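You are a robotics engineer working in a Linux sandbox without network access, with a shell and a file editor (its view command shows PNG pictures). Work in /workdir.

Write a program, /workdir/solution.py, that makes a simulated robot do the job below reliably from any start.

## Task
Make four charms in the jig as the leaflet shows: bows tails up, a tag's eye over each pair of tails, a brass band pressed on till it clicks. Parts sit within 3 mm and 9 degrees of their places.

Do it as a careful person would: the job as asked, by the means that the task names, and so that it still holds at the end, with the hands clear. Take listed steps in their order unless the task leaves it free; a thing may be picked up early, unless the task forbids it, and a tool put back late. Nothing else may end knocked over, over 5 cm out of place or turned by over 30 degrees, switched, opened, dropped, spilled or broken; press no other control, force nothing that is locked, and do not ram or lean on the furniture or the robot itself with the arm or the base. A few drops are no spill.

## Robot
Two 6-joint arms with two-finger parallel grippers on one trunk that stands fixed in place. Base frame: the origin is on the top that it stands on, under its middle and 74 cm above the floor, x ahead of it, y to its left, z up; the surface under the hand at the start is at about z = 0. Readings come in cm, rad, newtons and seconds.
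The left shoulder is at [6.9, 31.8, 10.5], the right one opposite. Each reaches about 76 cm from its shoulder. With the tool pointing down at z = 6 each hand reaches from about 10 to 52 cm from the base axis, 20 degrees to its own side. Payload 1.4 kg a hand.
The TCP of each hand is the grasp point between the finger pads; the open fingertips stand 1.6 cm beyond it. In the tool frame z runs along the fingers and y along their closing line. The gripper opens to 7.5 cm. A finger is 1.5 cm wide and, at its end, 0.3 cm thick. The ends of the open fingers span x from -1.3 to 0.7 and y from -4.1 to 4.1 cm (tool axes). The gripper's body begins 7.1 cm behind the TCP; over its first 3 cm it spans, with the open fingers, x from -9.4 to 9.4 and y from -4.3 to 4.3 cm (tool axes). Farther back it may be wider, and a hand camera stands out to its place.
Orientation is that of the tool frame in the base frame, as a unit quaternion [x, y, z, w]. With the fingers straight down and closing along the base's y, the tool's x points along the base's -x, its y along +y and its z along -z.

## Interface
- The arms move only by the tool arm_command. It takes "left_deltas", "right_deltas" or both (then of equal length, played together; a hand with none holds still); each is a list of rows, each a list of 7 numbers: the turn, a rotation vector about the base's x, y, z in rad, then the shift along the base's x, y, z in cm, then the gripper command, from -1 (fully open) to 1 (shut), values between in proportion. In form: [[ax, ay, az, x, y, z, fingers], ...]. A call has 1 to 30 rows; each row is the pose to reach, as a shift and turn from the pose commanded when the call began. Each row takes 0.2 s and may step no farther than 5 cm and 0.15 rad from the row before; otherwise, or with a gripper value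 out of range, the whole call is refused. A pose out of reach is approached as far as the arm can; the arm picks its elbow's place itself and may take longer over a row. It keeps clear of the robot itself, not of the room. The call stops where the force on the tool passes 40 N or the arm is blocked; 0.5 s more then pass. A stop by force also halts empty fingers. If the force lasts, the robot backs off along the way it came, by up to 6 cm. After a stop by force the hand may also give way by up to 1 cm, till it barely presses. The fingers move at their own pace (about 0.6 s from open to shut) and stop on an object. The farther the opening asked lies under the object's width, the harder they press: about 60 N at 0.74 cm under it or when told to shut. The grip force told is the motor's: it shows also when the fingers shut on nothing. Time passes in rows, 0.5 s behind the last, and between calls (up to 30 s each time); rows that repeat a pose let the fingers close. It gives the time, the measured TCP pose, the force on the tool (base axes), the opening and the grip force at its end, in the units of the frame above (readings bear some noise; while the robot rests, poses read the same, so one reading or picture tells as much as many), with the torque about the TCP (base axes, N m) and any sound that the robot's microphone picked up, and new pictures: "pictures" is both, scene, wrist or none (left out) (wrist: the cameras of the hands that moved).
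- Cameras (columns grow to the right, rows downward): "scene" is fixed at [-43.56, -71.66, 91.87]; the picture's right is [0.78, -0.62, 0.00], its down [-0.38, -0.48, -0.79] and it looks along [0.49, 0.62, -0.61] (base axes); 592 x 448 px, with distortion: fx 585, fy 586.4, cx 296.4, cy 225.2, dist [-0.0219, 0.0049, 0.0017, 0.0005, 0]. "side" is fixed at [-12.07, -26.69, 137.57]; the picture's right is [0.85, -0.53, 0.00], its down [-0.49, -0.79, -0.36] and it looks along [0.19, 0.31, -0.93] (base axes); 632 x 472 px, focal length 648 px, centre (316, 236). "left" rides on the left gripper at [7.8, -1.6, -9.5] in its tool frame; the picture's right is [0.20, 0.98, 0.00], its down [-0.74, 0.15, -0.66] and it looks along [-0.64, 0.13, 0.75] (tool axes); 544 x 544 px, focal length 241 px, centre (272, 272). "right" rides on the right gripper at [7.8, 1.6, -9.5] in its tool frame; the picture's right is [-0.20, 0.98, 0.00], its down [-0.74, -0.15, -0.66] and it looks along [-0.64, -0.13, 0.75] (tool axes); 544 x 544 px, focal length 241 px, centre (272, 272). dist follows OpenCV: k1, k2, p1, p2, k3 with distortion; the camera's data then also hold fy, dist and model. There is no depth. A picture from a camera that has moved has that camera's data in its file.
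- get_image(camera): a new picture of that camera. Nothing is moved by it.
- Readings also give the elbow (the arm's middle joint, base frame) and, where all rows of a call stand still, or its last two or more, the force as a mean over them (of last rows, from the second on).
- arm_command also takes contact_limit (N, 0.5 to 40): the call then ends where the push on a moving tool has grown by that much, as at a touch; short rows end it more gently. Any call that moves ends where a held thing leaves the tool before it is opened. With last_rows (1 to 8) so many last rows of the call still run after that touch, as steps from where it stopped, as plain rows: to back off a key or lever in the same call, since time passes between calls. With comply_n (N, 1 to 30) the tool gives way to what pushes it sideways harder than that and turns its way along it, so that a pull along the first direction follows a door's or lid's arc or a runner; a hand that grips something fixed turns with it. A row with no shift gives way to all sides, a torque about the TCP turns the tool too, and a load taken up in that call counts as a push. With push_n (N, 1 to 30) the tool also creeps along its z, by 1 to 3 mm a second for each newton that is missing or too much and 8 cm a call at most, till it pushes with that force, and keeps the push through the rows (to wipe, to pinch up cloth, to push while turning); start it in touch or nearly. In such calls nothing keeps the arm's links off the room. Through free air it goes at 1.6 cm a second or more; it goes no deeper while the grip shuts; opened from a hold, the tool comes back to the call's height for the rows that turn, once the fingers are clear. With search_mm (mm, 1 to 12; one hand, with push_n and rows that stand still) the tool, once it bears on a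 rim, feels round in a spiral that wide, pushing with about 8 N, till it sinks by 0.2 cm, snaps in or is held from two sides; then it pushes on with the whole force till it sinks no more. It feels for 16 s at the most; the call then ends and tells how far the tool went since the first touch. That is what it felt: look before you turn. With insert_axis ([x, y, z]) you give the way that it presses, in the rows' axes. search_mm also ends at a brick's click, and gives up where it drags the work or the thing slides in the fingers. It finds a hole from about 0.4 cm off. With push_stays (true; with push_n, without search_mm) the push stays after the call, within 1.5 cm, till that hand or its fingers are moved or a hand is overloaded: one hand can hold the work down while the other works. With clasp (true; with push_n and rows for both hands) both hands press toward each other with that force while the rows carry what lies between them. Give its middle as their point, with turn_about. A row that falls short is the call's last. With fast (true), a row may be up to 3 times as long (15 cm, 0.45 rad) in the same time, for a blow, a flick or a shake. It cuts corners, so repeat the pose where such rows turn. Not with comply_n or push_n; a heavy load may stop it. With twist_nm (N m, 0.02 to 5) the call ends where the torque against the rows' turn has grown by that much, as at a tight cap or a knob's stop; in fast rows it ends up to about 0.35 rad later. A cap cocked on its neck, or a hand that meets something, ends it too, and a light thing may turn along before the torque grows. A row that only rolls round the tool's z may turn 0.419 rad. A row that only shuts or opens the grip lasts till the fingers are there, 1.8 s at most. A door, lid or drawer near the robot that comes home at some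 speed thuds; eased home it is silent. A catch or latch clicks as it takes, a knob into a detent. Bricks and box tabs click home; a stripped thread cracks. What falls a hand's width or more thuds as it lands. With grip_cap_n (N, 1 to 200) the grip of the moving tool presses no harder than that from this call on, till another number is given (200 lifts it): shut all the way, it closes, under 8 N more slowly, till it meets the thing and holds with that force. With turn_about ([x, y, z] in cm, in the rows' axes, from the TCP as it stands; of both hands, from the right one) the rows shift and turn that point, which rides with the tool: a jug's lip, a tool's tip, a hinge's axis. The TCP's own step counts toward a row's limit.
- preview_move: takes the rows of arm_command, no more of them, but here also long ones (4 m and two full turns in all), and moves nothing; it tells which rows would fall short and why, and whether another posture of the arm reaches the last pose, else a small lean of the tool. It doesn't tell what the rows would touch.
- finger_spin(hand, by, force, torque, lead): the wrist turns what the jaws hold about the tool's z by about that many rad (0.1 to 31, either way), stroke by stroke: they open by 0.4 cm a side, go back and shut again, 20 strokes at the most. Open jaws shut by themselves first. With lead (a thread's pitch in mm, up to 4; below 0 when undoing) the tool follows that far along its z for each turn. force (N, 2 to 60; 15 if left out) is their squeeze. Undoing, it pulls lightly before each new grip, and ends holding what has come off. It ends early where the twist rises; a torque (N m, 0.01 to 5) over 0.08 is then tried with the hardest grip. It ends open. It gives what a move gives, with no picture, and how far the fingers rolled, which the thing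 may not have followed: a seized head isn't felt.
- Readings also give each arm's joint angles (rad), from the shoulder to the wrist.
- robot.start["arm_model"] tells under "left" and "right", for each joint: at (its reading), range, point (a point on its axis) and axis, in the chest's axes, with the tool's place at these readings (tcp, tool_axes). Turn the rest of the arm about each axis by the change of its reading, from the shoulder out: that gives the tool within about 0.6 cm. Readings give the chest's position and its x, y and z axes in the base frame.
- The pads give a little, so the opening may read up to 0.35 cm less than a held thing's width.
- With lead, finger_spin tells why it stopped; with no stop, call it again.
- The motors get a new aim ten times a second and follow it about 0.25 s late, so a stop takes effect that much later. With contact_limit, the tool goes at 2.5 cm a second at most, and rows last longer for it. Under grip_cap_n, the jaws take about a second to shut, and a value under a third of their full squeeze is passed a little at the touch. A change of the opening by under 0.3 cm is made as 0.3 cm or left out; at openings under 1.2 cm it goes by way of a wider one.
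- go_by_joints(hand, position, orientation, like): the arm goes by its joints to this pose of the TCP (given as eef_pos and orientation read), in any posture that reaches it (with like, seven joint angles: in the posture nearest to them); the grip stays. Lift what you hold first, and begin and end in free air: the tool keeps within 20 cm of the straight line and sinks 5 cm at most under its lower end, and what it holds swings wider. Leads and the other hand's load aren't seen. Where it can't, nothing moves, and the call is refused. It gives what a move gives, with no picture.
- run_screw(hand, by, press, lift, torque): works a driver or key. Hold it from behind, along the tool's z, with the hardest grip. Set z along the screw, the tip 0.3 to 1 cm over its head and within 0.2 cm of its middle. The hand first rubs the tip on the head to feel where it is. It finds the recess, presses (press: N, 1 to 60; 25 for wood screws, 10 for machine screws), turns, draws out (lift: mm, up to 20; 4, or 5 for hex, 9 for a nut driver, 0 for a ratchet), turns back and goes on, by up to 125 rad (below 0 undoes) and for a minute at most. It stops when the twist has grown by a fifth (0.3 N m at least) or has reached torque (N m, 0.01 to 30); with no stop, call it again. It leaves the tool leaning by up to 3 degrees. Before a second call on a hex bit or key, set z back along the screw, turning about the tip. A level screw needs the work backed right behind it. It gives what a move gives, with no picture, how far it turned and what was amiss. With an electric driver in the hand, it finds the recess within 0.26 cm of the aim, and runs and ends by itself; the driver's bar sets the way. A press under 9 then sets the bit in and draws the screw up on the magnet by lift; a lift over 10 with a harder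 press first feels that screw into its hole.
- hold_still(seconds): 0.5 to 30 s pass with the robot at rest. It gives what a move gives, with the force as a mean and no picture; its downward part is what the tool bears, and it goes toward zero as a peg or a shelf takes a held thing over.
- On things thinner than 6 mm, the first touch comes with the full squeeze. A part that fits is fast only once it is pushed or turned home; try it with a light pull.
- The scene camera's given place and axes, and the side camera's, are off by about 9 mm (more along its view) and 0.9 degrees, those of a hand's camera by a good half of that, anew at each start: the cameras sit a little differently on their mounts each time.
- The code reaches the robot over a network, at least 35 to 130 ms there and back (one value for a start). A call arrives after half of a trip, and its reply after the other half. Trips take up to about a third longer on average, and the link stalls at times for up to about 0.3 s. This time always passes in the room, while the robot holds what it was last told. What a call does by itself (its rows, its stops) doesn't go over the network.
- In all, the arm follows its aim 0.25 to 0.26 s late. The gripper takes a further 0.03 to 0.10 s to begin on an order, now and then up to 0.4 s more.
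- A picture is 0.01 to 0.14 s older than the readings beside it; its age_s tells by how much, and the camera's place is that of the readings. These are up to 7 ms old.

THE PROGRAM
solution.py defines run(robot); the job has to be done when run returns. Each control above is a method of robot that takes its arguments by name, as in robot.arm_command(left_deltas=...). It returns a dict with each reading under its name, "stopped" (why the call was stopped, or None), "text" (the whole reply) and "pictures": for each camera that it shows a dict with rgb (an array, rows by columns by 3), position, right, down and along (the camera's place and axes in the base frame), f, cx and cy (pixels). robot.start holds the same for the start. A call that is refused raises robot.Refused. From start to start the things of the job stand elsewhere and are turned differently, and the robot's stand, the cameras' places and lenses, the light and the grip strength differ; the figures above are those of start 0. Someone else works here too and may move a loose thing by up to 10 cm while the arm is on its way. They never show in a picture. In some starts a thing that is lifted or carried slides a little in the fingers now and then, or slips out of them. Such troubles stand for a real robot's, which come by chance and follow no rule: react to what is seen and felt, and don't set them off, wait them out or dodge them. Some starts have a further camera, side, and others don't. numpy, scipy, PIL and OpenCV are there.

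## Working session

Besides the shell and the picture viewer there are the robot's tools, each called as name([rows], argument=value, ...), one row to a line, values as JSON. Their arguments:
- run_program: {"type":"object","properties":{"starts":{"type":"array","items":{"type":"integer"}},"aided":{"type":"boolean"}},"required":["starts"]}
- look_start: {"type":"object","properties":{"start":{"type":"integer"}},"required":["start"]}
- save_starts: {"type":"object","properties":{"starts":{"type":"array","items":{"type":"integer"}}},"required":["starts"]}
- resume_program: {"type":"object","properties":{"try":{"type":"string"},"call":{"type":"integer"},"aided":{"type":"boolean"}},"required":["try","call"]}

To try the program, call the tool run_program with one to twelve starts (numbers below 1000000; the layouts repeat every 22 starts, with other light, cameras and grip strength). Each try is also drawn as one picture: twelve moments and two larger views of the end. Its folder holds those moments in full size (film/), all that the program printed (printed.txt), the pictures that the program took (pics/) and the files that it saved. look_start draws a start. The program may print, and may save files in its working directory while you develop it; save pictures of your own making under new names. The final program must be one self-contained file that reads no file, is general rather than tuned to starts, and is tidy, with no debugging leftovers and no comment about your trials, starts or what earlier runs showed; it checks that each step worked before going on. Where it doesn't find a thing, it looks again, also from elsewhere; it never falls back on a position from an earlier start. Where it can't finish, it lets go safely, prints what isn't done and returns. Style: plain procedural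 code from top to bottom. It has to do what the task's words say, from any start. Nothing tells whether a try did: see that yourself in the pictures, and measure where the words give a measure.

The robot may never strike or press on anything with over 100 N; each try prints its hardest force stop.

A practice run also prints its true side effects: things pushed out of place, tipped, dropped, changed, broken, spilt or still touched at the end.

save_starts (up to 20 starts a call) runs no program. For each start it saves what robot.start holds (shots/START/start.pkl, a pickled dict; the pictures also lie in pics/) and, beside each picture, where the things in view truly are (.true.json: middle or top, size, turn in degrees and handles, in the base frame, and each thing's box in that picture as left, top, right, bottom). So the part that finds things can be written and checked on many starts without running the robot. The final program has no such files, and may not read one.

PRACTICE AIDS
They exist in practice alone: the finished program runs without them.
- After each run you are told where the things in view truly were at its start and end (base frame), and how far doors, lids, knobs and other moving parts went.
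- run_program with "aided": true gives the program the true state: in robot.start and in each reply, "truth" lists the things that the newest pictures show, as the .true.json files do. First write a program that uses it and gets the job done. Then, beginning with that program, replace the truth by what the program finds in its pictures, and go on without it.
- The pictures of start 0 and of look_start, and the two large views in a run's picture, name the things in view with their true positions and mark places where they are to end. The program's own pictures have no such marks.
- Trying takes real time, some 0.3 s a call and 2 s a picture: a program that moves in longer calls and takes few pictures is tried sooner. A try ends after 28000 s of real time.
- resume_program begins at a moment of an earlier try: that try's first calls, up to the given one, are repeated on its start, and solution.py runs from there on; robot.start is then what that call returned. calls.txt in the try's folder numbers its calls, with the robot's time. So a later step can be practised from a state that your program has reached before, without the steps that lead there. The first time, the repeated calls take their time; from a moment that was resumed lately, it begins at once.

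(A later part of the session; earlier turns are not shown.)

View /workdir/v/a.png

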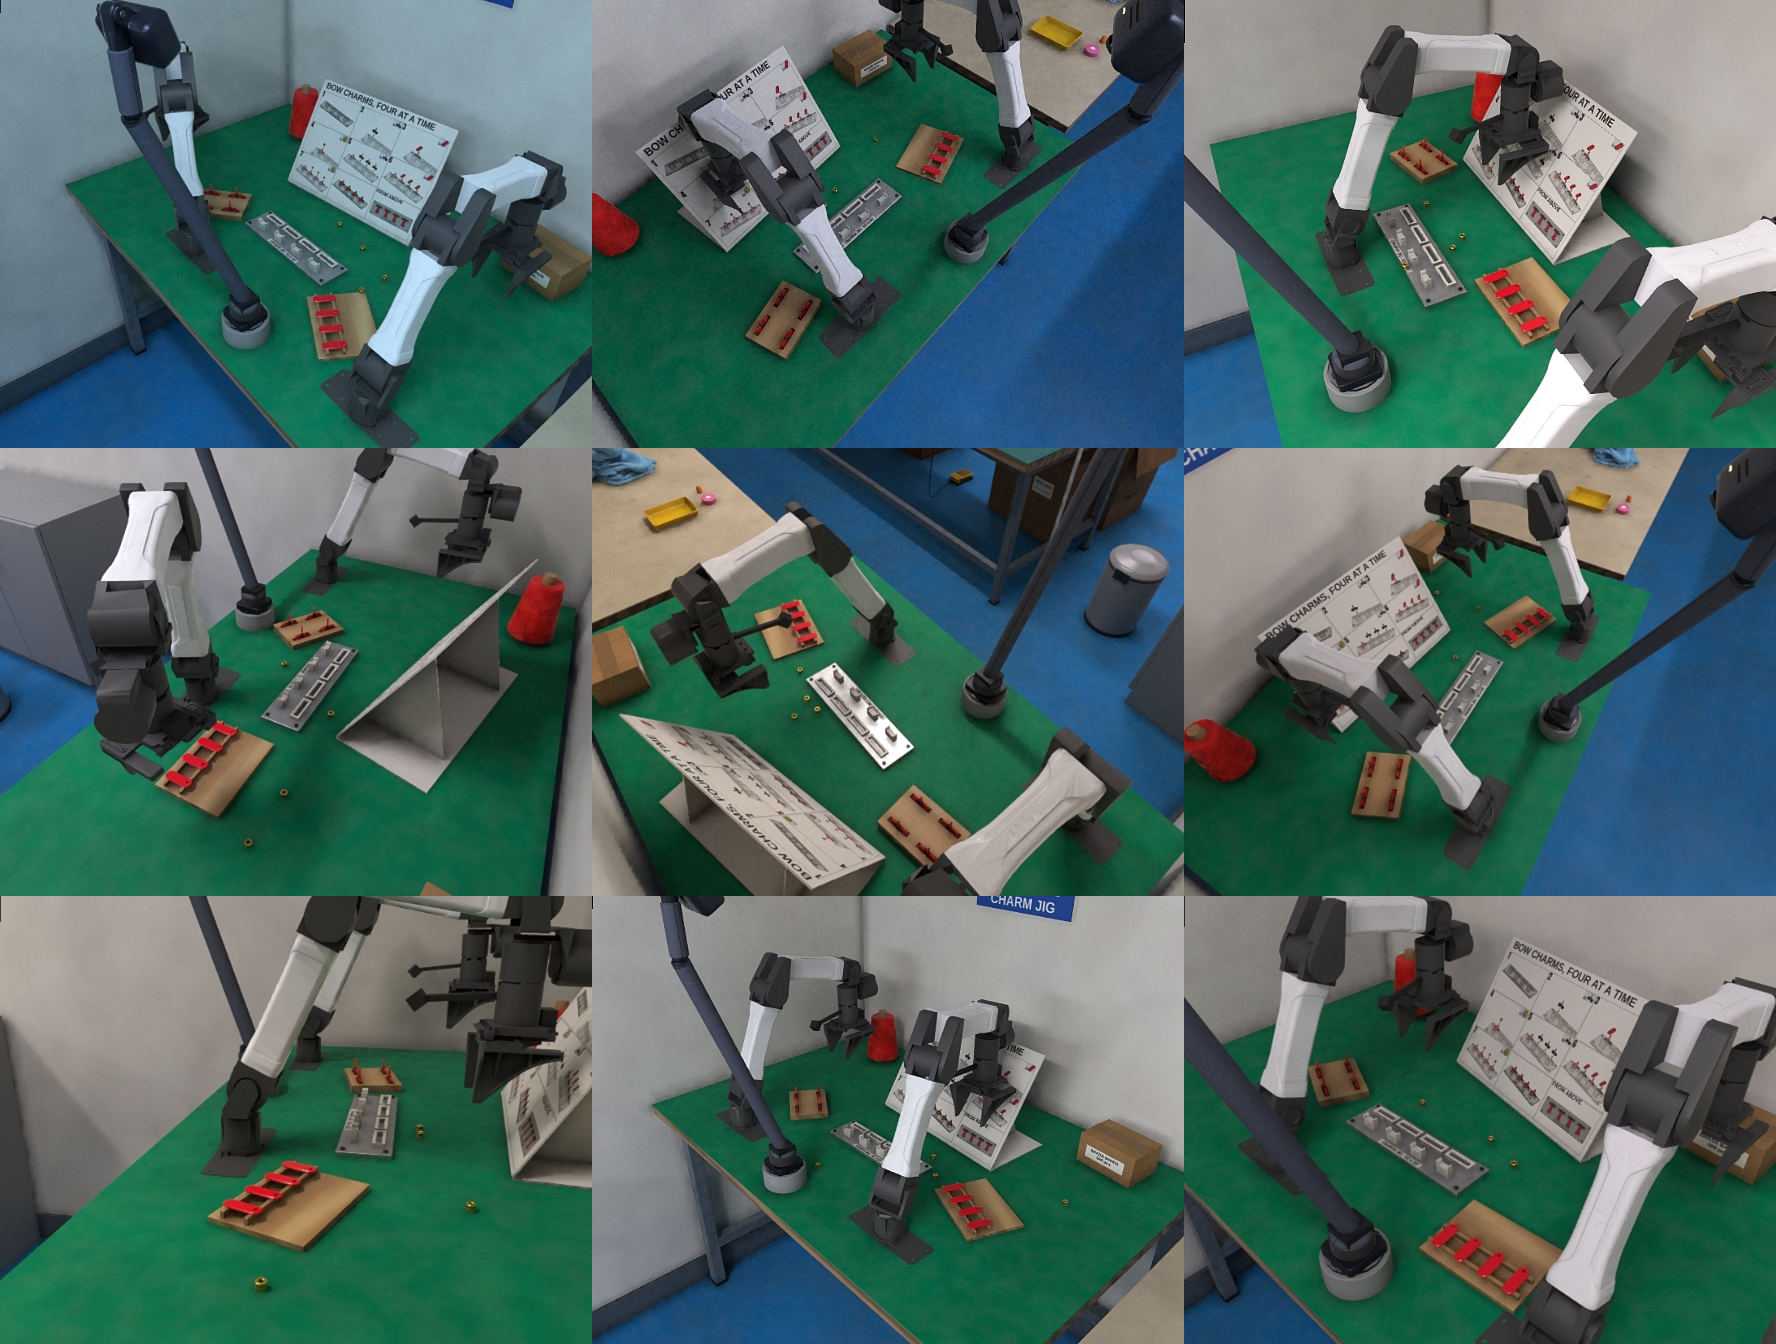

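View /workdir/v/c.png

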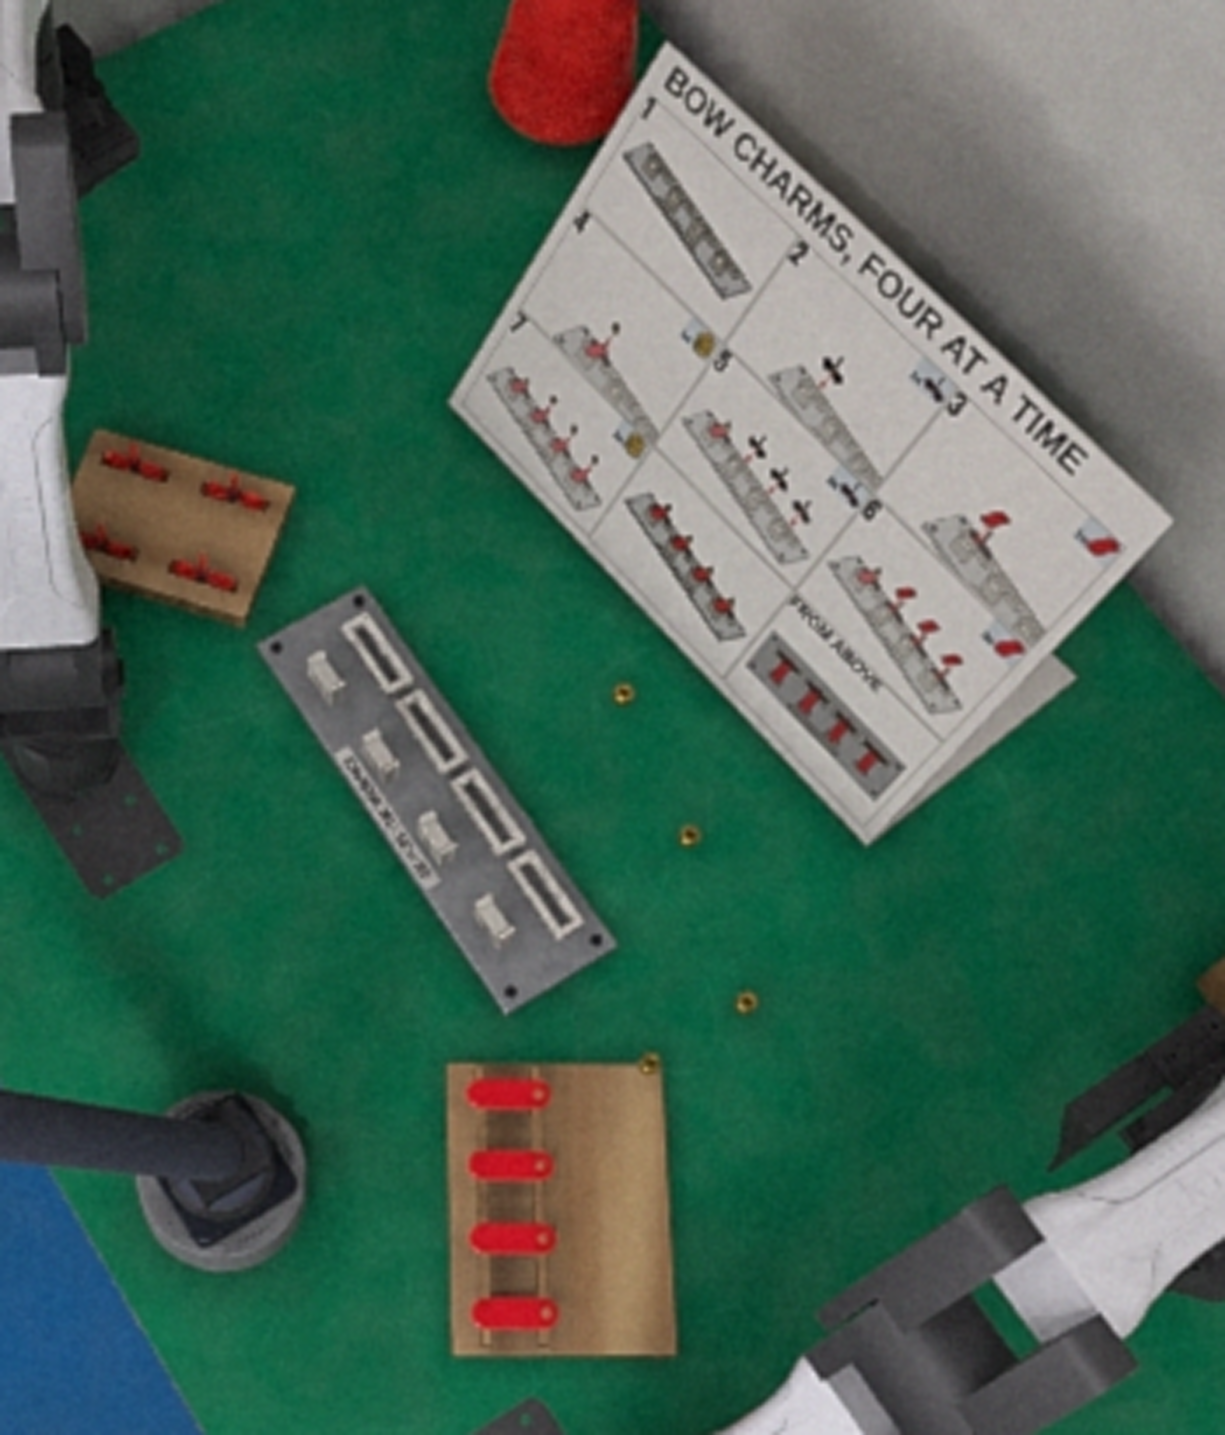

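```bash
cd /workdir; cat > lay.py <<'E'
import json,glob,pickle,sys
for s in range(22):
    try: d=pickle.load(open(f'shots/{s}/start.pkl','rb'))
    except: continue
    th={}
    for f in glob.glob(f'shots/{s}/pics/*.true.json'):
        for t in json.load(open(f))['things']:
            th[(t['name'],tuple(t['centre']))]=t
    print('== start',s,list(d['pictures']),'L',d['left_eef_pos'],'R',d['right_eef_pos'],'chest',d['chest position'], d['arm_model']['left']['point'][0],d['arm_model']['right']['point'][0])
    print('   scene',d['pictures']['scene']['position'],d['pictures']['scene']['f'],d['pictures']['scene']['rgb'].shape, 'side', (d['pictures']['side']['position'],d['pictures']['side']['f']) if 'side' in d['pictures'] else None, d['pictures']['left']['f'],d['pictures']['left']['rgb'].shape,d['pictures']['right']['f'], 'dist' in d['pictures']['left'])
    for n in sorted(set(k[0] for k in th)):
        print('  ',n,[(t['centre'],t['yaw'])+((t['tilt'],) if t['tilt'] else ()) for k,t in th.items() if k[0]==n], set(tuple(t['size']) for k,t in th.items() if k[0]==n))
E
python3 lay.py
```

```text
== start 0 ['scene', 'right', 'left', 'side'] L [18.86, 62.84, 11.64] R [39.7, -29.68, 12.22] chest [-0.0, -0.01, 10.49] [6.0, 30.0, -4.09] [6.0, -30.0, -4.09]
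   scene [-43.56 -71.66  91.87] 585.0 (448, 592, 3) side (array([-12.07, -26.69, 137.57]), 648.4) 240.7 (544, 544, 3) 240.7 False
   blank tag [([17.6, -4.5, 2.0], -32.0), ([15.3, -8.3, 2.0], -32.0), ([12.9, -12.0, 2.0], -32.0), ([10.6, -15.7, 2.0], -32.0)] {(5.2, 1.8, 0.3)}
   bow holder [([20.2, 40.6, 0.8], -50.0)] {(14.4, 10.4, 1.6)}
   box of crimp bands [([63.6, -29.0, 4.0], -96.0)] {(15.0, 11.0, 8.0)}
   brass crimp band [([33.8, -7.3, 0.5], 39.0), ([26.2, -7.4, 1.3], -97.0), ([39.4, 14.2, 0.5], 19.0), ([37.3, 3.7, 0.5], 178.0)] {(1.2, 1.2, 1.0)}
   stiff-tailed bow [([15.5, 41.3, 2.8], -50.0), ([20.0, 35.8, 2.8], -50.0), ([20.4, 45.4, 2.8], -50.0), ([25.0, 39.9, 2.8], -50.0)] {(4.6, 0.8, 4.0)}
   tag rest [([16.7, -11.7, 0.9], -122.0)] {(17.6, 13.2, 1.8)}
== start 1 ['scene', 'right', 'left', 'side'] L [39.71, 29.66, 11.72] R [39.72, -29.67, 12.24] chest [-0.01, 0.01, 10.51] [6.0, 30.0, -4.09] [6.0, -30.0, -4.09]
   scene [-18.62  48.66  91.71] 423.8 (448, 592, 3) side (array([-15.9 ,   5.15, 139.23]), 648.4) 240.7 (544, 544, 3) 240.7 False
   blank tag [([19.8, -11.0, 2.0], 17.0), ([21.1, -15.2, 2.0], 17.0), ([22.5, -19.4, 2.0], 17.0), ([23.8, -23.6, 2.0], 17.0)] {(5.2, 1.8, 0.3)}
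   bow holder [([17.5, 42.1, 0.8], -74.0)] {(14.4, 10.4, 1.6)}
   box of crimp bands [([63.6, -29.0, 4.0], -96.0)] {(15.0, 11.0, 8.0)}
   brass crimp band [([39.2, -9.4, 0.5], -51.0), ([34.7, 10.6, 0.5], 48.0), ([33.3, 15.7, 0.5], -9.0)] {(1.2, 1.2, 1.0)}
   leaflet [([52.3, 21.0, 13.3], -84.0)] {(42.0, 19.3, 26.5)}
   red cord cone [([63.6, 57.0, 8.4], -90.0)] {(10.4, 10.4, 16.8)}
   stiff-tailed bow [([13.5, 44.7, 2.8], -74.0), ([15.4, 37.8, 2.8], -74.0), ([19.6, 46.5, 2.8], -74.0), ([21.6, 39.5, 2.8], -74.0)] {(4.6, 0.8, 4.0)}
   tag rest [([24.7, -16.4, 0.9], -73.0)] {(17.6, 13.2, 1.8)}
== start 2 ['scene', 'right', 'left', 'side'] L [39.62, 29.69, 11.73] R [39.81, -29.66, 12.16] chest [0.0, 0.01, 10.49] [6.0, 30.0, -4.09] [6.0, -30.0, -4.09]
   scene [ -5.84 -54.19  76.78] 556.4 (448, 592, 3) side (array([-19.61,  28.26, 141.21]), 648.4) 240.7 (544, 544, 3) 240.7 False
   blank tag [([30.2, 10.1, 2.0], 2.0), ([30.4, 5.7, 2.0], 2.0), ([30.6, 1.3, 2.0], 2.0), ([30.7, -3.1, 2.0], 2.0)] {(5.2, 1.8, 0.3)}
   bow holder [([33.3, 54.2, 0.8], -78.0)] {(14.4, 10.4, 1.6)}
   box of crimp bands [([58.6, -19.0, 4.0], -96.0)] {(15.0, 11.0, 8.0)}
   brass crimp band [([15.9, 21.1, 1.3], -2.0), ([27.6, 38.3, 0.5], 91.0), ([26.8, 22.4, 0.5], -112.0), ([30.0, 24.7, 0.5], 18.0)] {(1.2, 1.2, 1.0)}
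   leaflet [([52.2, 30.2, 13.3], -90.0)] {(42.0, 19.3, 26.5)}
   stiff-tailed bow [([29.5, 57.1, 2.8], -78.0), ([31.0, 50.0, 2.8], -78.0), ([35.7, 58.4, 2.8], -78.0), ([37.2, 51.4, 2.8], -78.0)] {(4.6, 0.8, 4.0)}
   tag rest [([33.5, 3.6, 0.9], -88.0)] {(17.6, 13.2, 1.8)}
== start 3 ['scene', 'right', 'left', 'side'] L [39.29, 29.65, 12.22] R [16.06, -54.14, 12.57] chest [-0.01, -0.0, 10.5] [6.0, 30.0, -4.09] [6.0, -30.0, -4.09]
   scene [ 56.83 -82.84  63.57] 453.9 (448, 592, 3) side (array([ -2.74,  11.59, 106.23]), 539.2) 240.7 (544, 544, 3) 240.7 False
   blank tag [([17.1, -37.3, 2.0], 0.0), ([17.2, -41.7, 2.0], 0.0), ([17.2, -46.1, 2.0], 0.0), ([17.2, -50.5, 2.0], 0.0)] {(5.2, 1.8, 0.3)}
   bow holder [([14.5, 2.0, 0.8], -122.0)] {(14.4, 10.4, 1.6)}
   brass crimp band [([33.5, -54.0, 0.5], -3.0), ([16.1, -12.9, 0.5], -177.0), ([33.7, -43.6, 0.5], -175.0), ([32.4, -22.6, 0.5], 178.0)] {(1.2, 1.2, 1.0)}
   leaflet [([49.7, -9.2, 13.3], -102.0)] {(42.0, 19.3, 26.5)}
   red cord cone [([63.6, 27.0, 8.4], -90.0)] {(10.4, 10.4, 16.8)}
   stiff-tailed bow [([13.7, 6.8, 2.8], -122.0), ([9.8, 0.7, 2.8], -122.0), ([19.1, 3.4, 2.8], -122.0), ([15.2, -2.7, 2.8], -122.0)] {(4.6, 0.8, 4.0)}
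   tag rest [([20.2, -43.8, 0.9], -90.0)] {(17.6, 13.2, 1.8)}
== start 4 ['scene', 'right', 'left', 'side'] L [39.66, 29.66, 11.68] R [39.69, -29.66, 12.17] chest [-0.0, -0.0, 10.5] [6.0, 30.0, -4.09] [6.0, -30.0, -4.09]
   scene [56.39 33.87 87.56] 467.3 (448, 592, 3) side (array([ -6.95, -21.  , 103.14]), 600.4) 240.7 (544, 544, 3) 240.7 False
   blank tag [([22.1, -40.2, 2.0], -12.0), ([21.1, -44.5, 2.0], -12.0), ([20.2, -48.8, 2.0], -12.0), ([19.2, -53.1, 2.0], -12.0)] {(5.2, 1.8, 0.3)}
   bow holder [([30.7, 14.5, 0.8], -82.0)] {(14.4, 10.4, 1.6)}
   brass crimp band [([36.7, -22.6, 0.5], -96.0), ([31.8, -25.1, 0.5], -37.0), ([28.6, -33.3, 0.5], 101.0), ([31.6, -21.0, 0.5], 78.0)] {(1.2, 1.2, 1.0)}
   leaflet [([53.9, -4.0, 13.3], -76.0)] {(42.0, 19.3, 26.5)}
   red cord cone [([63.6, 27.0, 8.4], -90.0)] {(10.4, 10.4, 16.8)}
   stiff-tailed bow [([27.0, 17.6, 2.8], -82.0), ([28.1, 10.5, 2.8], -82.0), ([33.4, 18.5, 2.8], -82.0), ([34.4, 11.4, 2.8], -82.0)] {(4.6, 0.8, 4.0)}
   tag rest [([23.6, -47.3, 0.9], -102.0)] {(17.6, 13.2, 1.8)}
== start 5 ['scene', 'right', 'left', 'side'] L [39.61, 29.68, 11.69] R [39.85, -29.66, 12.21] chest [0.02, -0.0, 10.51] [6.0, 30.0, -4.09] [6.0, -30.0, -4.09]
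   scene [-5.19 48.79 87.85] 390.8 (448, 592, 3) side (array([-106.25, -188.78,  160.2 ]), 648.4) 240.7 (544, 544, 3) 240.7 False
   blank tag [([22.7, -18.8, 2.0], -21.0), ([21.1, -22.9, 2.0], -21.0), ([19.6, -27.0, 2.0], -21.0), ([18.0, -31.1, 2.0], -21.0)] {(5.2, 1.8, 0.3)}
   bow holder [([28.9, 34.2, 0.8], -65.0)] {(14.4, 10.4, 1.6)}
   box of crimp bands [([63.6, -39.0, 4.0], -96.0)] {(15.0, 11.0, 8.0)}
   brass crimp band [([51.5, -23.9, 0.5], 145.0), ([36.9, -24.6, 0.5], 9.0)] {(1.2, 1.2, 1.0)}
   leaflet [([52.3, 6.4, 13.3], -98.0)] {(42.0, 19.3, 26.5)}
   red cord cone [([63.6, 47.0, 8.4], -90.0)] {(10.4, 10.4, 16.8)}
   stiff-tailed bow [([24.5, 36.1, 2.8], -65.0), ([27.5, 29.6, 2.8], -65.0), ([30.3, 38.8, 2.8], -65.0), ([33.3, 32.2, 2.8], -65.0)] {(4.6, 0.8, 4.0)}
   tag rest [([23.2, -26.0, 0.9], -111.0)] {(17.6, 13.2, 1.8)}
== start 6 ['scene', 'right', 'left', 'side'] L [39.66, 29.72, 11.69] R [39.69, -29.72, 12.19] chest [-0.0, 0.01, 10.51] [6.0, 30.0, -4.09] [6.0, -30.0, -4.09]
   scene [  30.76 -110.9    35.39] 571.8 (448, 592, 3) side (array([-18.42, -16.77, 143.5 ]), 648.4) 240.7 (544, 544, 3) 240.7 False
   blank tag [([16.8, -39.2, 2.0], -20.0), ([15.4, -43.4, 2.0], -20.0), ([13.9, -47.5, 2.0], -20.0), ([12.4, -51.6, 2.0], -20.0)] {(5.2, 1.8, 0.3)}
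   bow holder [([23.2, 11.5, 0.8], -77.0)] {(14.4, 10.4, 1.6)}
   brass crimp band [([17.8, -64.0, 0.5], 11.0), ([39.2, -43.9, 0.5], -9.0), ([33.2, -16.5, 0.5], -9.0), ([33.2, -19.7, 0.5], 120.0)] {(1.2, 1.2, 1.0)}
   leaflet [([57.1, -14.0, 13.3], -96.0)] {(42.0, 19.3, 26.5)}
   red cord cone [([63.6, 27.0, 8.4], -90.0)] {(10.4, 10.4, 16.8)}
   stiff-tailed bow [([19.3, 14.3, 2.8], -77.0), ([20.8, 7.3, 2.8], -77.0), ([25.5, 15.7, 2.8], -77.0), ([27.1, 8.7, 2.8], -77.0)] {(4.6, 0.8, 4.0)}
   tag rest [([17.4, -46.4, 0.9], -110.0)] {(17.6, 13.2, 1.8)}
== start 7 ['scene', 'right', 'left', 'side'] L [39.55, 29.68, 11.94] R [38.74, -22.08, 12.41] chest [-0.01, 0.01, 10.49] [6.0, 30.0, -4.09] [6.0, -30.0, -4.09]
   scene [ -56.96 -100.25   83.59] 585.0 (448, 592, 3) side (array([ 22.5 , -56.12, 141.85]), 568.3) 240.7 (544, 544, 3) 240.7 False
   blank tag [([25.4, -29.9, 2.0], -23.0), ([23.7, -34.0, 2.0], -23.0), ([21.9, -38.0, 2.0], -23.0), ([20.2, -42.1, 2.0], -23.0)] {(5.2, 1.8, 0.3)}
   bow holder [([25.0, 26.1, 0.8], -123.0)] {(14.4, 10.4, 1.6)}
   brass crimp band [([32.6, -16.9, 0.5], 128.0), ([9.0, -0.6, 0.5], 5.0), ([27.1, -22.9, 0.5], -92.0), ([41.4, -49.4, 0.5], 38.0)] {(1.2, 1.2, 1.0)}
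   leaflet [([49.9, -9.9, 13.3], -94.0)] {(42.0, 19.3, 26.5)}
   red cord cone [([63.6, 37.0, 8.4], -90.0)] {(10.4, 10.4, 16.8)}
   stiff-tailed bow [([24.2, 30.9, 2.8], -123.0), ([20.3, 24.8, 2.8], -123.0), ([29.6, 27.4, 2.8], -123.0), ([25.7, 21.3, 2.8], -123.0)] {(4.6, 0.8, 4.0)}
   tag rest [([25.6, -37.2, 0.9], -113.0)] {(17.6, 13.2, 1.8)}
== start 8 ['scene', 'right', 'left', 'side'] L [39.67, 29.68, 11.73] R [39.68, -29.71, 12.22] chest [-0.0, -0.0, 10.5] [6.0, 30.0, -4.09] [6.0, -30.0, -4.09]
   scene [-28.79 -47.7   66.91] 563.8 (448, 592, 3) side (array([ 42.46,  26.78, 104.79]), 502.1) 240.7 (544, 544, 3) 240.7 False
   blank tag [([12.3, -5.7, 2.0], 3.0), ([12.6, -10.1, 2.0], 3.0), ([12.8, -14.5, 2.0], 3.0), ([13.0, -18.9, 2.0], 3.0)] {(5.2, 1.8, 0.3)}
   bow holder [([28.2, 42.8, 0.8], -116.0)] {(14.4, 10.4, 1.6)}
   box of crimp bands [([63.6, -29.0, 4.0], -96.0)] {(15.0, 11.0, 8.0)}
   brass crimp band [([35.7, 5.5, 0.5], 36.0), ([35.3, 23.6, 0.5], -177.0), ([33.2, -2.2, 0.5], -171.0), ([36.0, -18.5, 0.5], 76.0)] {(1.2, 1.2, 1.0)}
   leaflet [([56.3, 7.4, 13.3], -104.0)] {(42.0, 19.3, 26.5)}
   stiff-tailed bow [([26.9, 47.4, 2.8], -116.0), ([23.8, 40.9, 2.8], -116.0), ([32.7, 44.7, 2.8], -116.0), ([29.6, 38.2, 2.8], -116.0)] {(4.6, 0.8, 4.0)}
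   tag rest [([15.7, -12.1, 0.9], -87.0)] {(17.6, 13.2, 1.8)}
== start 9 ['scene', 'right', 'left', 'side'] L [30.45, 29.71, 13.22] R [39.71, -29.67, 12.38] chest [0.01, 0.01, 10.48] [6.0, 30.0, -4.09] [6.0, -30.0, -4.09]
   scene [-23.35 -31.58  91.88] 585.0 (448, 592, 3) side (array([-19.79,  26.88, 140.18]), 648.4) 240.7 (544, 544, 3) 240.7 False
   blank tag [([12.6, -8.6, 2.0], 3.0), ([12.8, -13.0, 2.0], 3.0), ([13.1, -17.4, 2.0], 3.0), ([13.3, -21.8, 2.0], 3.0)] {(5.2, 1.8, 0.3)}
   bow holder [([23.0, 43.6, 0.8], -56.0)] {(14.4, 10.4, 1.6)}
   box of crimp bands [([58.6, -29.0, 4.0], -96.0)] {(15.0, 11.0, 8.0)}
   brass crimp band [([5.1, -14.2, 0.5], 91.0), ([11.8, 16.1, 0.5], 12.0), ([29.4, 16.6, 0.5], -149.0), ([36.5, -23.0, 0.5], 30.0)] {(1.2, 1.2, 1.0)}
   leaflet [([44.1, 2.7, 13.3], -97.0)] {(42.0, 19.3, 26.5)}
   stiff-tailed bow [([18.4, 44.8, 2.8], -56.0), ([22.4, 38.8, 2.8], -56.0), ([23.7, 48.3, 2.8], -56.0), ([27.7, 42.4, 2.8], -56.0)] {(4.6, 0.8, 4.0)}
   tag rest [([16.0, -15.0, 0.9], -87.0)] {(17.6, 13.2, 1.8)}
== start 10 ['scene', 'right', 'left', 'side'] L [30.46, 29.7, 13.72] R [39.73, -29.63, 12.24] chest [-0.0, 0.01, 10.5] [6.0, 30.0, -4.09] [6.0, -30.0, -4.09]
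   scene [-20.12  71.84  95.  ] 432.1 (448, 592, 3) side (array([-12.42,  -1.88, 112.79]), 580.7) 240.7 (544, 544, 3) 240.7 False
   blank tag [([10.4, 1.4, 2.0], 2.0), ([10.5, -3.0, 2.0], 2.0), ([10.7, -7.4, 2.0], 2.0), ([10.8, -11.8, 2.0], 2.0)] {(5.2, 1.8, 0.3)}
   bow holder [([11.9, 57.3, 0.8], -68.0)] {(14.4, 10.4, 1.6)}
   box of crimp bands [([53.6, -19.0, 4.0], -96.0)] {(15.0, 11.0, 8.0)}
   brass crimp band [([26.5, -18.7, 0.5], 49.0), ([28.6, 4.3, 0.5], 0.0), ([22.2, 7.7, 0.5], -84.0), ([18.8, -20.6, 0.5], -126.0)] {(1.2, 1.2, 1.0)}
   leaflet [([45.3, 18.9, 13.3], -86.0)] {(42.0, 19.3, 26.5)}
   stiff-tailed bow [([7.6, 59.5, 2.8], -68.0), ([10.3, 52.8, 2.8], -68.0), ([13.5, 61.9, 2.8], -68.0), ([16.2, 55.2, 2.8], -68.0)] {(4.6, 0.8, 4.0)}
   tag rest [([13.6, -5.1, 0.9], -88.0)] {(17.6, 13.2, 1.8)}
== start 11 ['scene', 'right', 'left', 'side'] L [39.66, 29.66, 11.67] R [38.76, -22.06, 12.22] chest [0.0, -0.01, 10.5] [6.0, 30.0, -4.09] [6.0, -30.0, -4.09]
   scene [-39.16 -86.01 104.38] 585.0 (448, 592, 3) side (array([-23.65,  -7.88, 138.59]), 648.4) 240.7 (544, 544, 3) 240.7 False
   blank tag [([29.9, -38.0, 2.0], 1.0), ([30.0, -42.4, 2.0], 1.0), ([30.1, -46.8, 2.0], 1.0), ([30.3, -51.2, 2.0], 1.0)] {(5.2, 1.8, 0.3)}
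   bow holder [([17.4, 7.3, 0.8], -61.0)] {(14.4, 10.4, 1.6)}
   brass crimp band [([36.2, -31.3, 0.5], 132.0), ([14.2, -9.8, 0.5], 106.0), ([33.3, -26.5, 0.5], 125.0), ([28.9, -24.7, 1.3], 66.0)] {(1.2, 1.2, 1.0)}
   leaflet [([51.7, -7.1, 13.3], -98.0)] {(42.0, 19.3, 26.5)}
   red cord cone [([63.6, 27.0, 8.4], -90.0)] {(10.4, 10.4, 16.8)}
   stiff-tailed bow [([12.8, 8.8, 2.8], -61.0), ([16.3, 2.6, 2.8], -61.0), ([18.4, 12.0, 2.8], -61.0), ([21.9, 5.7, 2.8], -61.0)] {(4.6, 0.8, 4.0)}
   tag rest [([33.1, -44.5, 0.9], -89.0)] {(17.6, 13.2, 1.8)}
== start 12 ['scene', 'right', 'left', 'side'] L [39.79, 29.72, 12.35] R [39.77, -29.68, 12.16] chest [0.01, -0.0, 10.48] [6.0, 30.0, -4.09] [6.0, -30.0, -4.09]
   scene [-41.13 -75.91 121.64] 585.0 (448, 592, 3) side (array([ 40.8 , -29.62, 110.93]), 480.4) 240.7 (544, 544, 3) 240.7 False
   blank tag [([30.5, -37.6, 2.0], -13.0), ([29.5, -41.9, 2.0], -13.0), ([28.6, -46.2, 2.0], -13.0), ([27.6, -50.4, 2.0], -13.0)] {(5.2, 1.8, 0.3)}
   bow holder [([14.4, 9.7, 0.8], -91.0)] {(14.4, 10.4, 1.6)}
   box of crimp bands [([63.6, -59.0, 4.0], -96.0)] {(15.0, 11.0, 8.0)}
   brass crimp band [([36.2, -6.6, 0.5], 168.0), ([21.2, -62.8, 0.5], 169.0), ([2.0, -53.0, 0.5], -68.0)] {(1.2, 1.2, 1.0)}
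   leaflet [([54.8, -11.9, 13.3], -90.0)] {(42.0, 19.3, 26.5)}
   red cord cone [([63.6, 27.0, 8.4], -90.0)] {(10.4, 10.4, 16.8)}
   stiff-tailed bow [([11.3, 13.4, 2.8], -91.0), ([11.2, 6.2, 2.8], -91.0), ([17.7, 13.3, 2.8], -91.0), ([17.6, 6.1, 2.8], -91.0)] {(4.6, 0.8, 4.0)}
   tag rest [([32.0, -44.7, 0.9], -103.0)] {(17.6, 13.2, 1.8)}
== start 13 ['scene', 'right', 'left', 'side'] L [18.84, 62.82, 11.6] R [39.62, -29.69, 12.22] chest [-0.0, 0.01, 10.5] [6.0, 30.0, -4.09] [6.0, -30.0, -4.09]
   scene [ -52.5  -101.93  119.64] 585.0 (448, 592, 3) side (array([ -9.39, -11.32, 106.05]), 447.9) 240.7 (544, 544, 3) 240.7 False
   blank tag [([12.8, -4.4, 2.0], -4.0), ([12.5, -8.8, 2.0], -4.0), ([12.2, -13.2, 2.0], -4.0), ([11.9, -17.6, 2.0], -4.0)] {(5.2, 1.8, 0.3)}
   bow holder [([31.1, 51.5, 0.8], -123.0)] {(14.4, 10.4, 1.6)}
   box of crimp bands [([63.6, -24.0, 4.0], -96.0)] {(15.0, 11.0, 8.0)}
   brass crimp band [([42.0, -12.3, 0.5], 44.0)] {(1.2, 1.2, 1.0)}
   leaflet [([55.4, 12.0, 13.3], -86.0)] {(42.0, 19.3, 26.5)}
   red cord cone [([63.6, 62.0, 8.4], -90.0)] {(10.4, 10.4, 16.8)}
   stiff-tailed bow [([30.3, 56.3, 2.8], -123.0), ([26.4, 50.2, 2.8], -123.0), ([35.7, 52.8, 2.8], -123.0), ([31.8, 46.7, 2.8], -123.0)] {(4.6, 0.8, 4.0)}
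   tag rest [([15.3, -11.2, 0.9], -94.0)] {(17.6, 13.2, 1.8)}
== start 14 ['scene', 'right', 'left', 'side'] L [39.61, 29.64, 11.98] R [39.29, -29.71, 12.53] chest [0.0, 0.0, 10.5] [6.0, 30.0, -4.09] [6.0, -30.0, -4.09]
   scene [ 31.4  -77.93  38.6 ] 585.0 (448, 592, 3) side (array([ -5.49,  26.54, 109.79]), 402.0) 240.7 (544, 544, 3) 240.7 False
   blank tag [([14.2, -5.1, 2.0], -20.0), ([12.7, -9.2, 2.0], -20.0), ([11.2, -13.4, 2.0], -20.0), ([9.7, -17.5, 2.0], -20.0)] {(5.2, 1.8, 0.3)}
   bow holder [([13.4, 47.5, 0.8], -108.0)] {(14.4, 10.4, 1.6)}
   box of crimp bands [([58.6, -24.0, 4.0], -96.0)] {(15.0, 11.0, 8.0)}
   brass crimp band [([9.2, 17.9, 0.5], -40.0), ([15.7, -15.7, 1.3], 126.0), ([19.5, -4.9, 1.3], -20.0), ([32.6, 16.9, 0.5], -68.0)] {(1.2, 1.2, 1.0)}
   leaflet [([49.0, 20.7, 13.3], -96.0)] {(42.0, 19.3, 26.5)}
   stiff-tailed bow [([11.4, 51.9, 2.8], -108.0), ([9.2, 45.0, 2.8], -108.0), ([17.5, 49.9, 2.8], -108.0), ([15.3, 43.1, 2.8], -108.0)] {(4.6, 0.8, 4.0)}
   tag rest [([14.8, -12.3, 0.9], -110.0)] {(17.6, 13.2, 1.8)}
== start 15 ['scene', 'right', 'left', 'side'] L [39.71, 29.66, 11.7] R [39.66, -29.69, 12.16] chest [0.0, 0.0, 10.51] [6.0, 30.0, -4.09] [6.0, -30.0, -4.09]
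   scene [-13.26  38.46  88.96] 502.4 (448, 592, 3) side (array([  1.71, -15.98, 140.9 ]), 648.4) 240.7 (544, 544, 3) 240.7 False
   blank tag [([22.2, -27.4, 2.0], -1.0), ([22.1, -31.8, 2.0], -1.0), ([22.0, -36.2, 2.0], -1.0), ([21.9, -40.6, 2.0], -1.0)] {(5.2, 1.8, 0.3)}
   box of crimp bands [([63.6, -49.0, 4.0], -96.0)] {(15.0, 11.0, 8.0)}
   brass crimp band [([32.7, -14.3, 0.5], 95.0), ([40.7, -39.1, 0.5], 13.0), ([38.4, -26.0, 0.5], -61.0), ([34.5, 2.0, 0.5], -2.0)] {(1.2, 1.2, 1.0)}
   leaflet [([58.1, -8.5, 13.3], -91.0)] {(42.0, 19.3, 26.5)}
   red cord cone [([63.6, 37.0, 8.4], -90.0)] {(10.4, 10.4, 16.8)}
   stiff-tailed bow [([11.8, 19.1, 2.8], -127.0), ([7.4, 13.4, 2.8], -127.0), ([16.9, 15.2, 2.8], -127.0), ([12.5, 9.5, 2.8], -127.0)] {(4.6, 0.8, 4.0)}
   tag rest [([25.1, -34.1, 0.9], -91.0)] {(17.6, 13.2, 1.8)}
== start 16 ['scene', 'right', 'left', 'side'] L [39.78, 29.65, 10.91] R [39.61, -29.67, 12.24] chest [-0.03, -0.0, 10.51] [6.0, 30.0, -4.09] [6.0, -30.0, -4.09]
   scene [-28.92 -44.8   92.26] 472.9 (448, 592, 3) side (array([ 16.67, -30.5 , 144.62]), 622.0) 240.7 (544, 544, 3) 240.7 False
   blank tag [([19.1, -39.7, 2.0], -7.0), ([18.6, -44.1, 2.0], -7.0), ([18.0, -48.4, 2.0], -7.0), ([17.5, -52.8, 2.0], -7.0)] {(5.2, 1.8, 0.3)}
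   bow holder [([12.8, 14.8, 0.8], -127.0)] {(14.4, 10.4, 1.6)}
   brass crimp band [([28.6, -18.8, 1.3], -165.0), ([33.8, -42.8, 0.5], 34.0), ([34.6, -50.5, 0.5], -27.0), ([34.7, -23.3, 0.5], 178.0)] {(1.2, 1.2, 1.0)}
   leaflet [([52.2, -26.8, 13.3], -99.0)] {(42.0, 19.3, 26.5)}
   red cord cone [([63.6, 27.0, 8.4], -90.0)] {(10.4, 10.4, 16.8)}
   stiff-tailed bow [([12.4, 19.6, 2.8], -127.0), ([8.1, 13.8, 2.8], -127.0), ([17.5, 15.7, 2.8], -127.0), ([13.2, 10.0, 2.8], -127.0)] {(4.6, 0.8, 4.0)}
   tag rest [([21.3, -46.6, 0.9], -97.0)] {(17.6, 13.2, 1.8)}
== start 17 ['scene', 'right', 'left', 'side'] L [16.07, 54.17, 12.64] R [39.72, -29.67, 12.23] chest [-0.01, 0.0, 10.49] [6.0, 30.0, -4.09] [6.0, -30.0, -4.09]
   scene [ 41.64 -72.8   43.9 ] 557.4 (448, 592, 3) side (array([-26.31,  37.48, 135.91]), 644.2) 240.7 (544, 544, 3) 240.7 False
   blank tag [([23.6, -6.9, 2.0], 0.0), ([23.6, -11.3, 2.0], 0.0), ([23.6, -15.7, 2.0], 0.0), ([23.6, -20.1, 2.0], 0.0)] {(5.2, 1.8, 0.3)}
   bow holder [([16.7, 46.0, 0.8], -121.0)] {(14.4, 10.4, 1.6)}
   box of crimp bands [([63.6, -29.0, 4.0], -96.0)] {(15.0, 11.0, 8.0)}
   brass crimp band [([28.7, -0.7, 0.5], -35.0), ([13.6, -21.0, 0.5], -34.0), ([32.4, -8.4, 1.3], -92.0), ([16.8, -11.1, 0.5], -162.0)] {(1.2, 1.2, 1.0)}
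   leaflet [([49.6, 12.7, 13.3], -80.0)] {(42.0, 19.3, 26.5)}
   stiff-tailed bow [([15.8, 50.7, 2.8], -121.0), ([12.1, 44.6, 2.8], -121.0), ([21.3, 47.5, 2.8], -121.0), ([17.6, 41.3, 2.8], -121.0)] {(4.6, 0.8, 4.0)}
   tag rest [([26.6, -13.5, 0.9], -90.0)] {(17.6, 13.2, 1.8)}
== start 18 ['scene', 'right', 'left', 'side'] L [39.8, 29.65, 11.78] R [39.69, -29.65, 12.21] chest [0.01, 0.0, 10.5] [6.0, 30.0, -4.09] [6.0, -30.0, -4.09]
   scene [ 18.03 -82.58  32.19] 585.0 (448, 592, 3) side (array([-11.52,  -7.33, 101.  ]), 542.9) 240.7 (544, 544, 3) 240.7 False
   blank tag [([34.2, -18.1, 2.0], -16.0), ([33.0, -22.3, 2.0], -16.0), ([31.8, -26.5, 2.0], -16.0), ([30.6, -30.8, 2.0], -16.0)] {(5.2, 1.8, 0.3)}
   bow holder [([21.8, 31.9, 0.8], -107.0)] {(14.4, 10.4, 1.6)}
   box of crimp bands [([63.6, -39.0, 4.0], -96.0)] {(15.0, 11.0, 8.0)}
   brass crimp band [([30.0, -12.4, 0.5], 81.0), ([25.9, -9.2, 1.3], 10.0), ([16.2, 11.2, 0.5], 9.0), ([17.6, -21.2, 0.5], 174.0)] {(1.2, 1.2, 1.0)}
   leaflet [([49.9, 12.3, 13.3], -107.0)] {(42.0, 19.3, 26.5)}
   stiff-tailed bow [([19.8, 36.3, 2.8], -107.0), ([17.7, 29.4, 2.8], -107.0), ([25.9, 34.4, 2.8], -107.0), ([23.8, 27.5, 2.8], -107.0)] {(4.6, 0.8, 4.0)}
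   tag rest [([35.3, -25.2, 0.9], -106.0)] {(17.6, 13.2, 1.8)}
== start 19 ['scene', 'right', 'left', 'side'] L [38.78, 22.09, 12.06] R [39.64, -29.65, 12.21] chest [-0.01, -0.0, 10.5] [6.0, 30.0, -4.09] [6.0, -30.0, -4.09]
   scene [ 32.5 -77.   35.8] 585.0 (448, 592, 3) side (array([ -1.44,  25.5 , 104.24]), 472.7) 240.7 (544, 544, 3) 240.7 False
   blank tag [([28.6, -10.3, 2.0], 6.0), ([29.1, -14.7, 2.0], 6.0), ([29.6, -19.1, 2.0], 6.0), ([30.0, -23.5, 2.0], 6.0)] {(5.2, 1.8, 0.3)}
   bow holder [([21.6, 41.1, 0.8], -80.0)] {(14.4, 10.4, 1.6)}
   box of crimp bands [([63.6, -29.0, 4.0], -96.0)] {(15.0, 11.0, 8.0)}
   brass crimp band [([8.6, -11.1, 0.5], 46.0), ([25.3, 11.0, 1.3], -69.0), ([32.7, -4.5, 0.5], -102.0), ([24.2, 7.8, 1.3], 162.0)] {(1.2, 1.2, 1.0)}
   leaflet [([49.4, 26.8, 13.3], -86.0)] {(42.0, 19.3, 26.5)}
   stiff-tailed bow [([17.8, 44.1, 2.8], -80.0), ([19.1, 37.0, 2.8], -80.0), ([24.1, 45.2, 2.8], -80.0), ([25.4, 38.1, 2.8], -80.0)] {(4.6, 0.8, 4.0)}
   tag rest [([32.3, -16.6, 0.9], -84.0)] {(17.6, 13.2, 1.8)}
```

View /workdir/v/b.png

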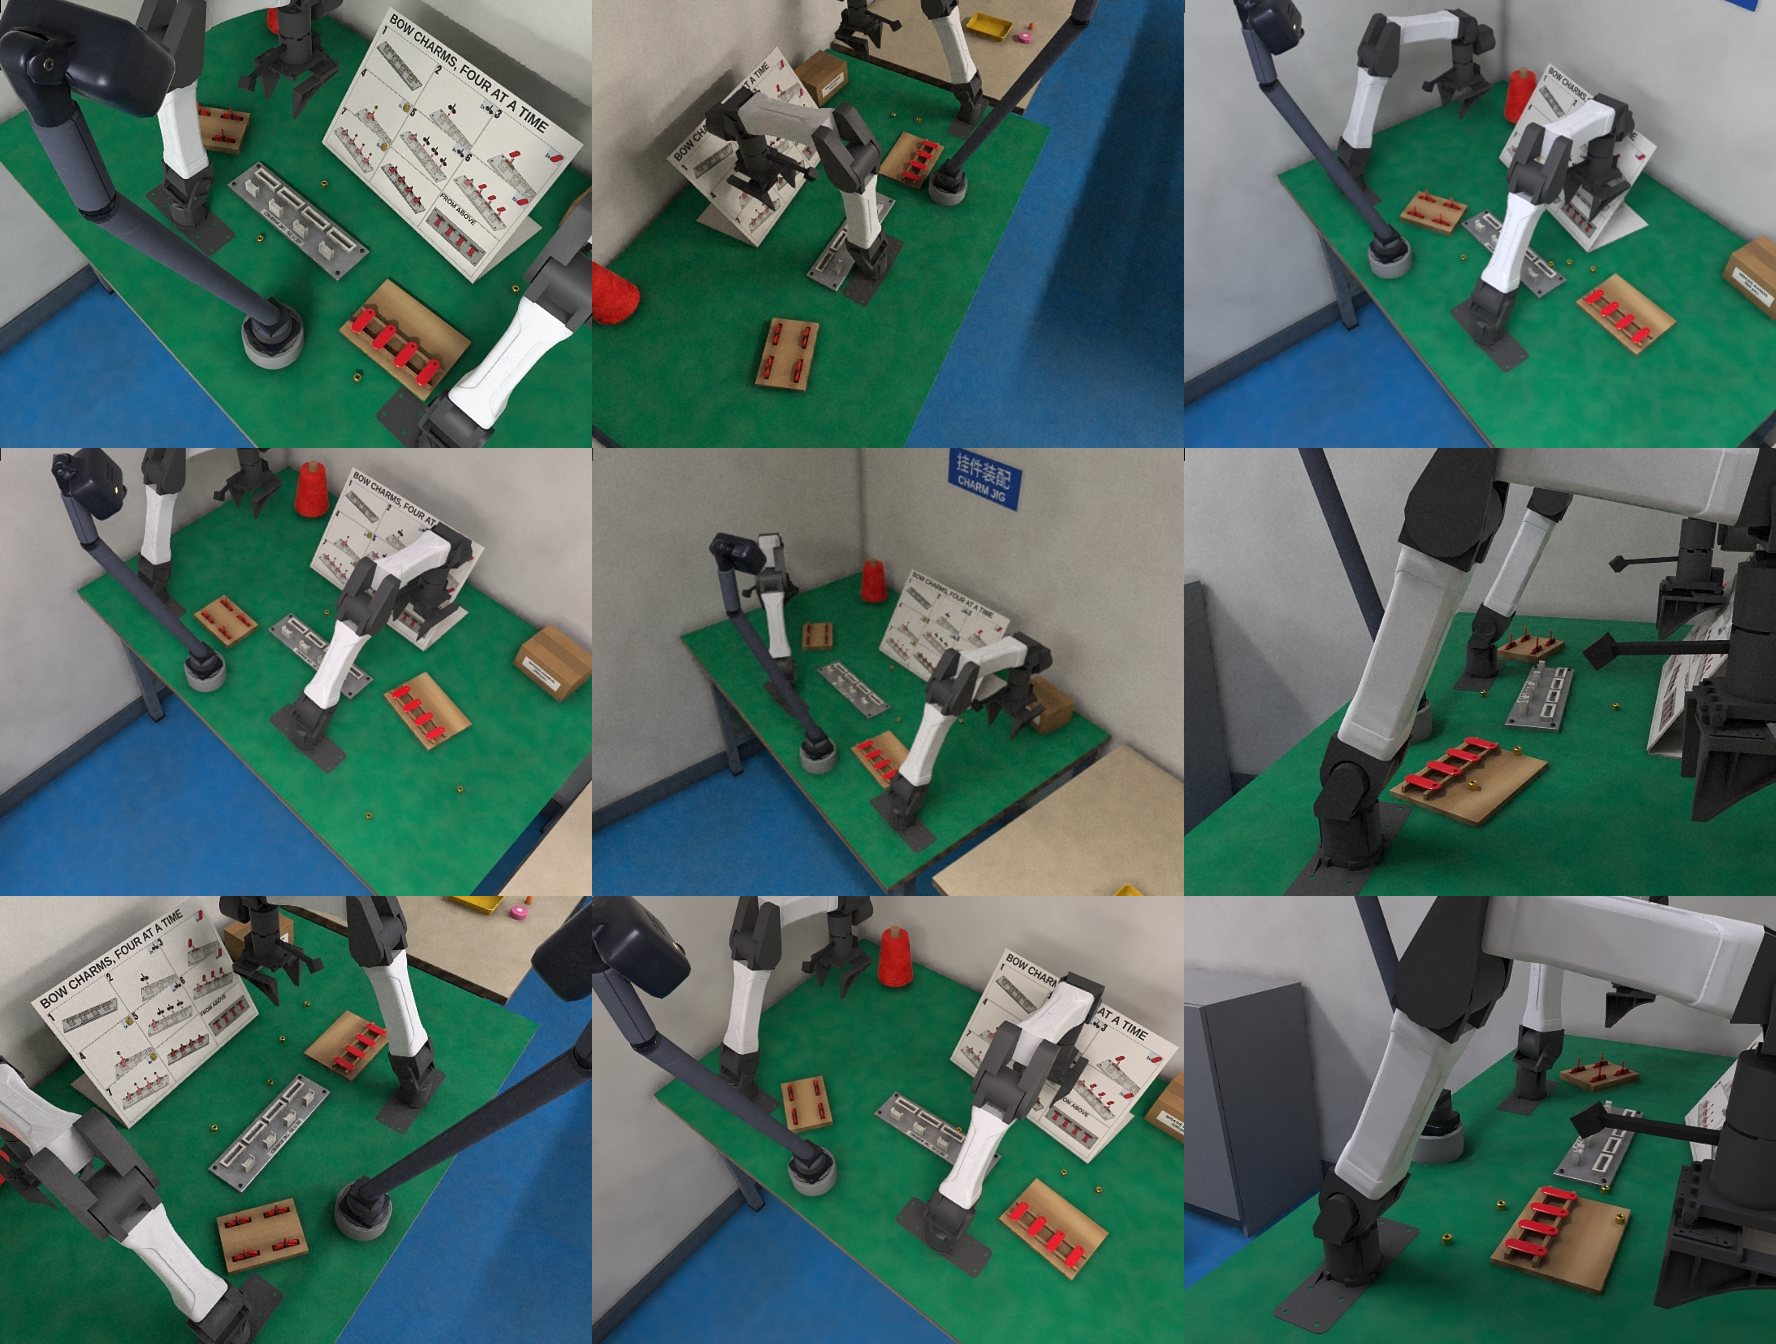

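save_starts(starts=[20,21,22,23,24,25,26,27,28,29,30,31,32,33,34,35,36,37,38,39])

```text
shots/20: start.pkl, pics/000_scene.true.json, pics/000_right.true.json, pics/000_left.true.json, pics/000_side.true.json
shots/21: start.pkl, pics/000_scene.true.json, pics/000_right.true.json, pics/000_left.true.json, pics/000_side.true.json
shots/22: start.pkl, pics/000_scene.true.json, pics/000_right.true.json, pics/000_left.true.json, pics/000_side.true.json
shots/23: start.pkl, pics/000_scene.true.json, pics/000_right.true.json, pics/000_left.true.json, pics/000_side.true.json
shots/24: start.pkl, pics/000_scene.true.json, pics/000_right.true.json, pics/000_left.true.json, pics/000_side.true.json
shots/25: start.pkl, pics/000_scene.true.json, pics/000_right.true.json, pics/000_left.true.json, pics/000_side.true.json
shots/26: start.pkl, pics/000_scene.true.json, pics/000_right.true.json, pics/000_left.true.json, pics/000_side.true.json
shots/27: start.pkl, pics/000_scene.true.json, pics/000_right.true.json, pics/000_left.true.json, pics/000_side.true.json
shots/28: start.pkl, pics/000_scene.true.json, pics/000_right.true.json, pics/000_left.true.json, pics/000_side.true.json
shots/29: start.pkl, pics/000_scene.true.json, pics/000_right.true.json, pics/000_left.true.json, pics/000_side.true.json
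shots/30: start.pkl, pics/000_scene.true.json, pics/000_right.true.json, pics/000_left.true.json, pics/000_side.true.json
shots/31: start.pkl, pics/000_scene.true.json, pics/000_right.true.json, pics/000_left.true.json, pics/000_side.true.json
shots/32: start.pkl, pics/000_scene.true.json, pics/000_right.true.json, pics/000_left.true.json, pics/000_side.true.json
shots/33: start.pkl, pics/000_scene.true.json, pics/000_right.true.json, pics/000_left.true.json, pics/000_side.true.json
shots/34: start.pkl, pics/000_scene.true.json, pics/000_right.true.json, pics/000_left.true.json, pics/000_side.true.json
shots/35: start.pkl, pics/000_scene.true.json, pics/000_right.true.json, pics/000_left.true.json, pics/000_side.true.json
shots/36: start.pkl, pics/000_scene.true.json, pics/000_right.true.json, pics/000_left.true.json, pics/000_side.true.json
shots/37: start.pkl, pics/000_scene.true.json, pics/000_right.true.json, pics/000_left.true.json, pics/000_side.true.json
shots/38: start.pkl, pics/000_scene.true.json, pics/000_right.true.json, pics/000_left.true.json, pics/000_side.true.json
shots/39: start.pkl, pics/000_scene.true.json, pics/000_right.true.json, pics/000_left.true.json, pics/000_side.true.json
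```

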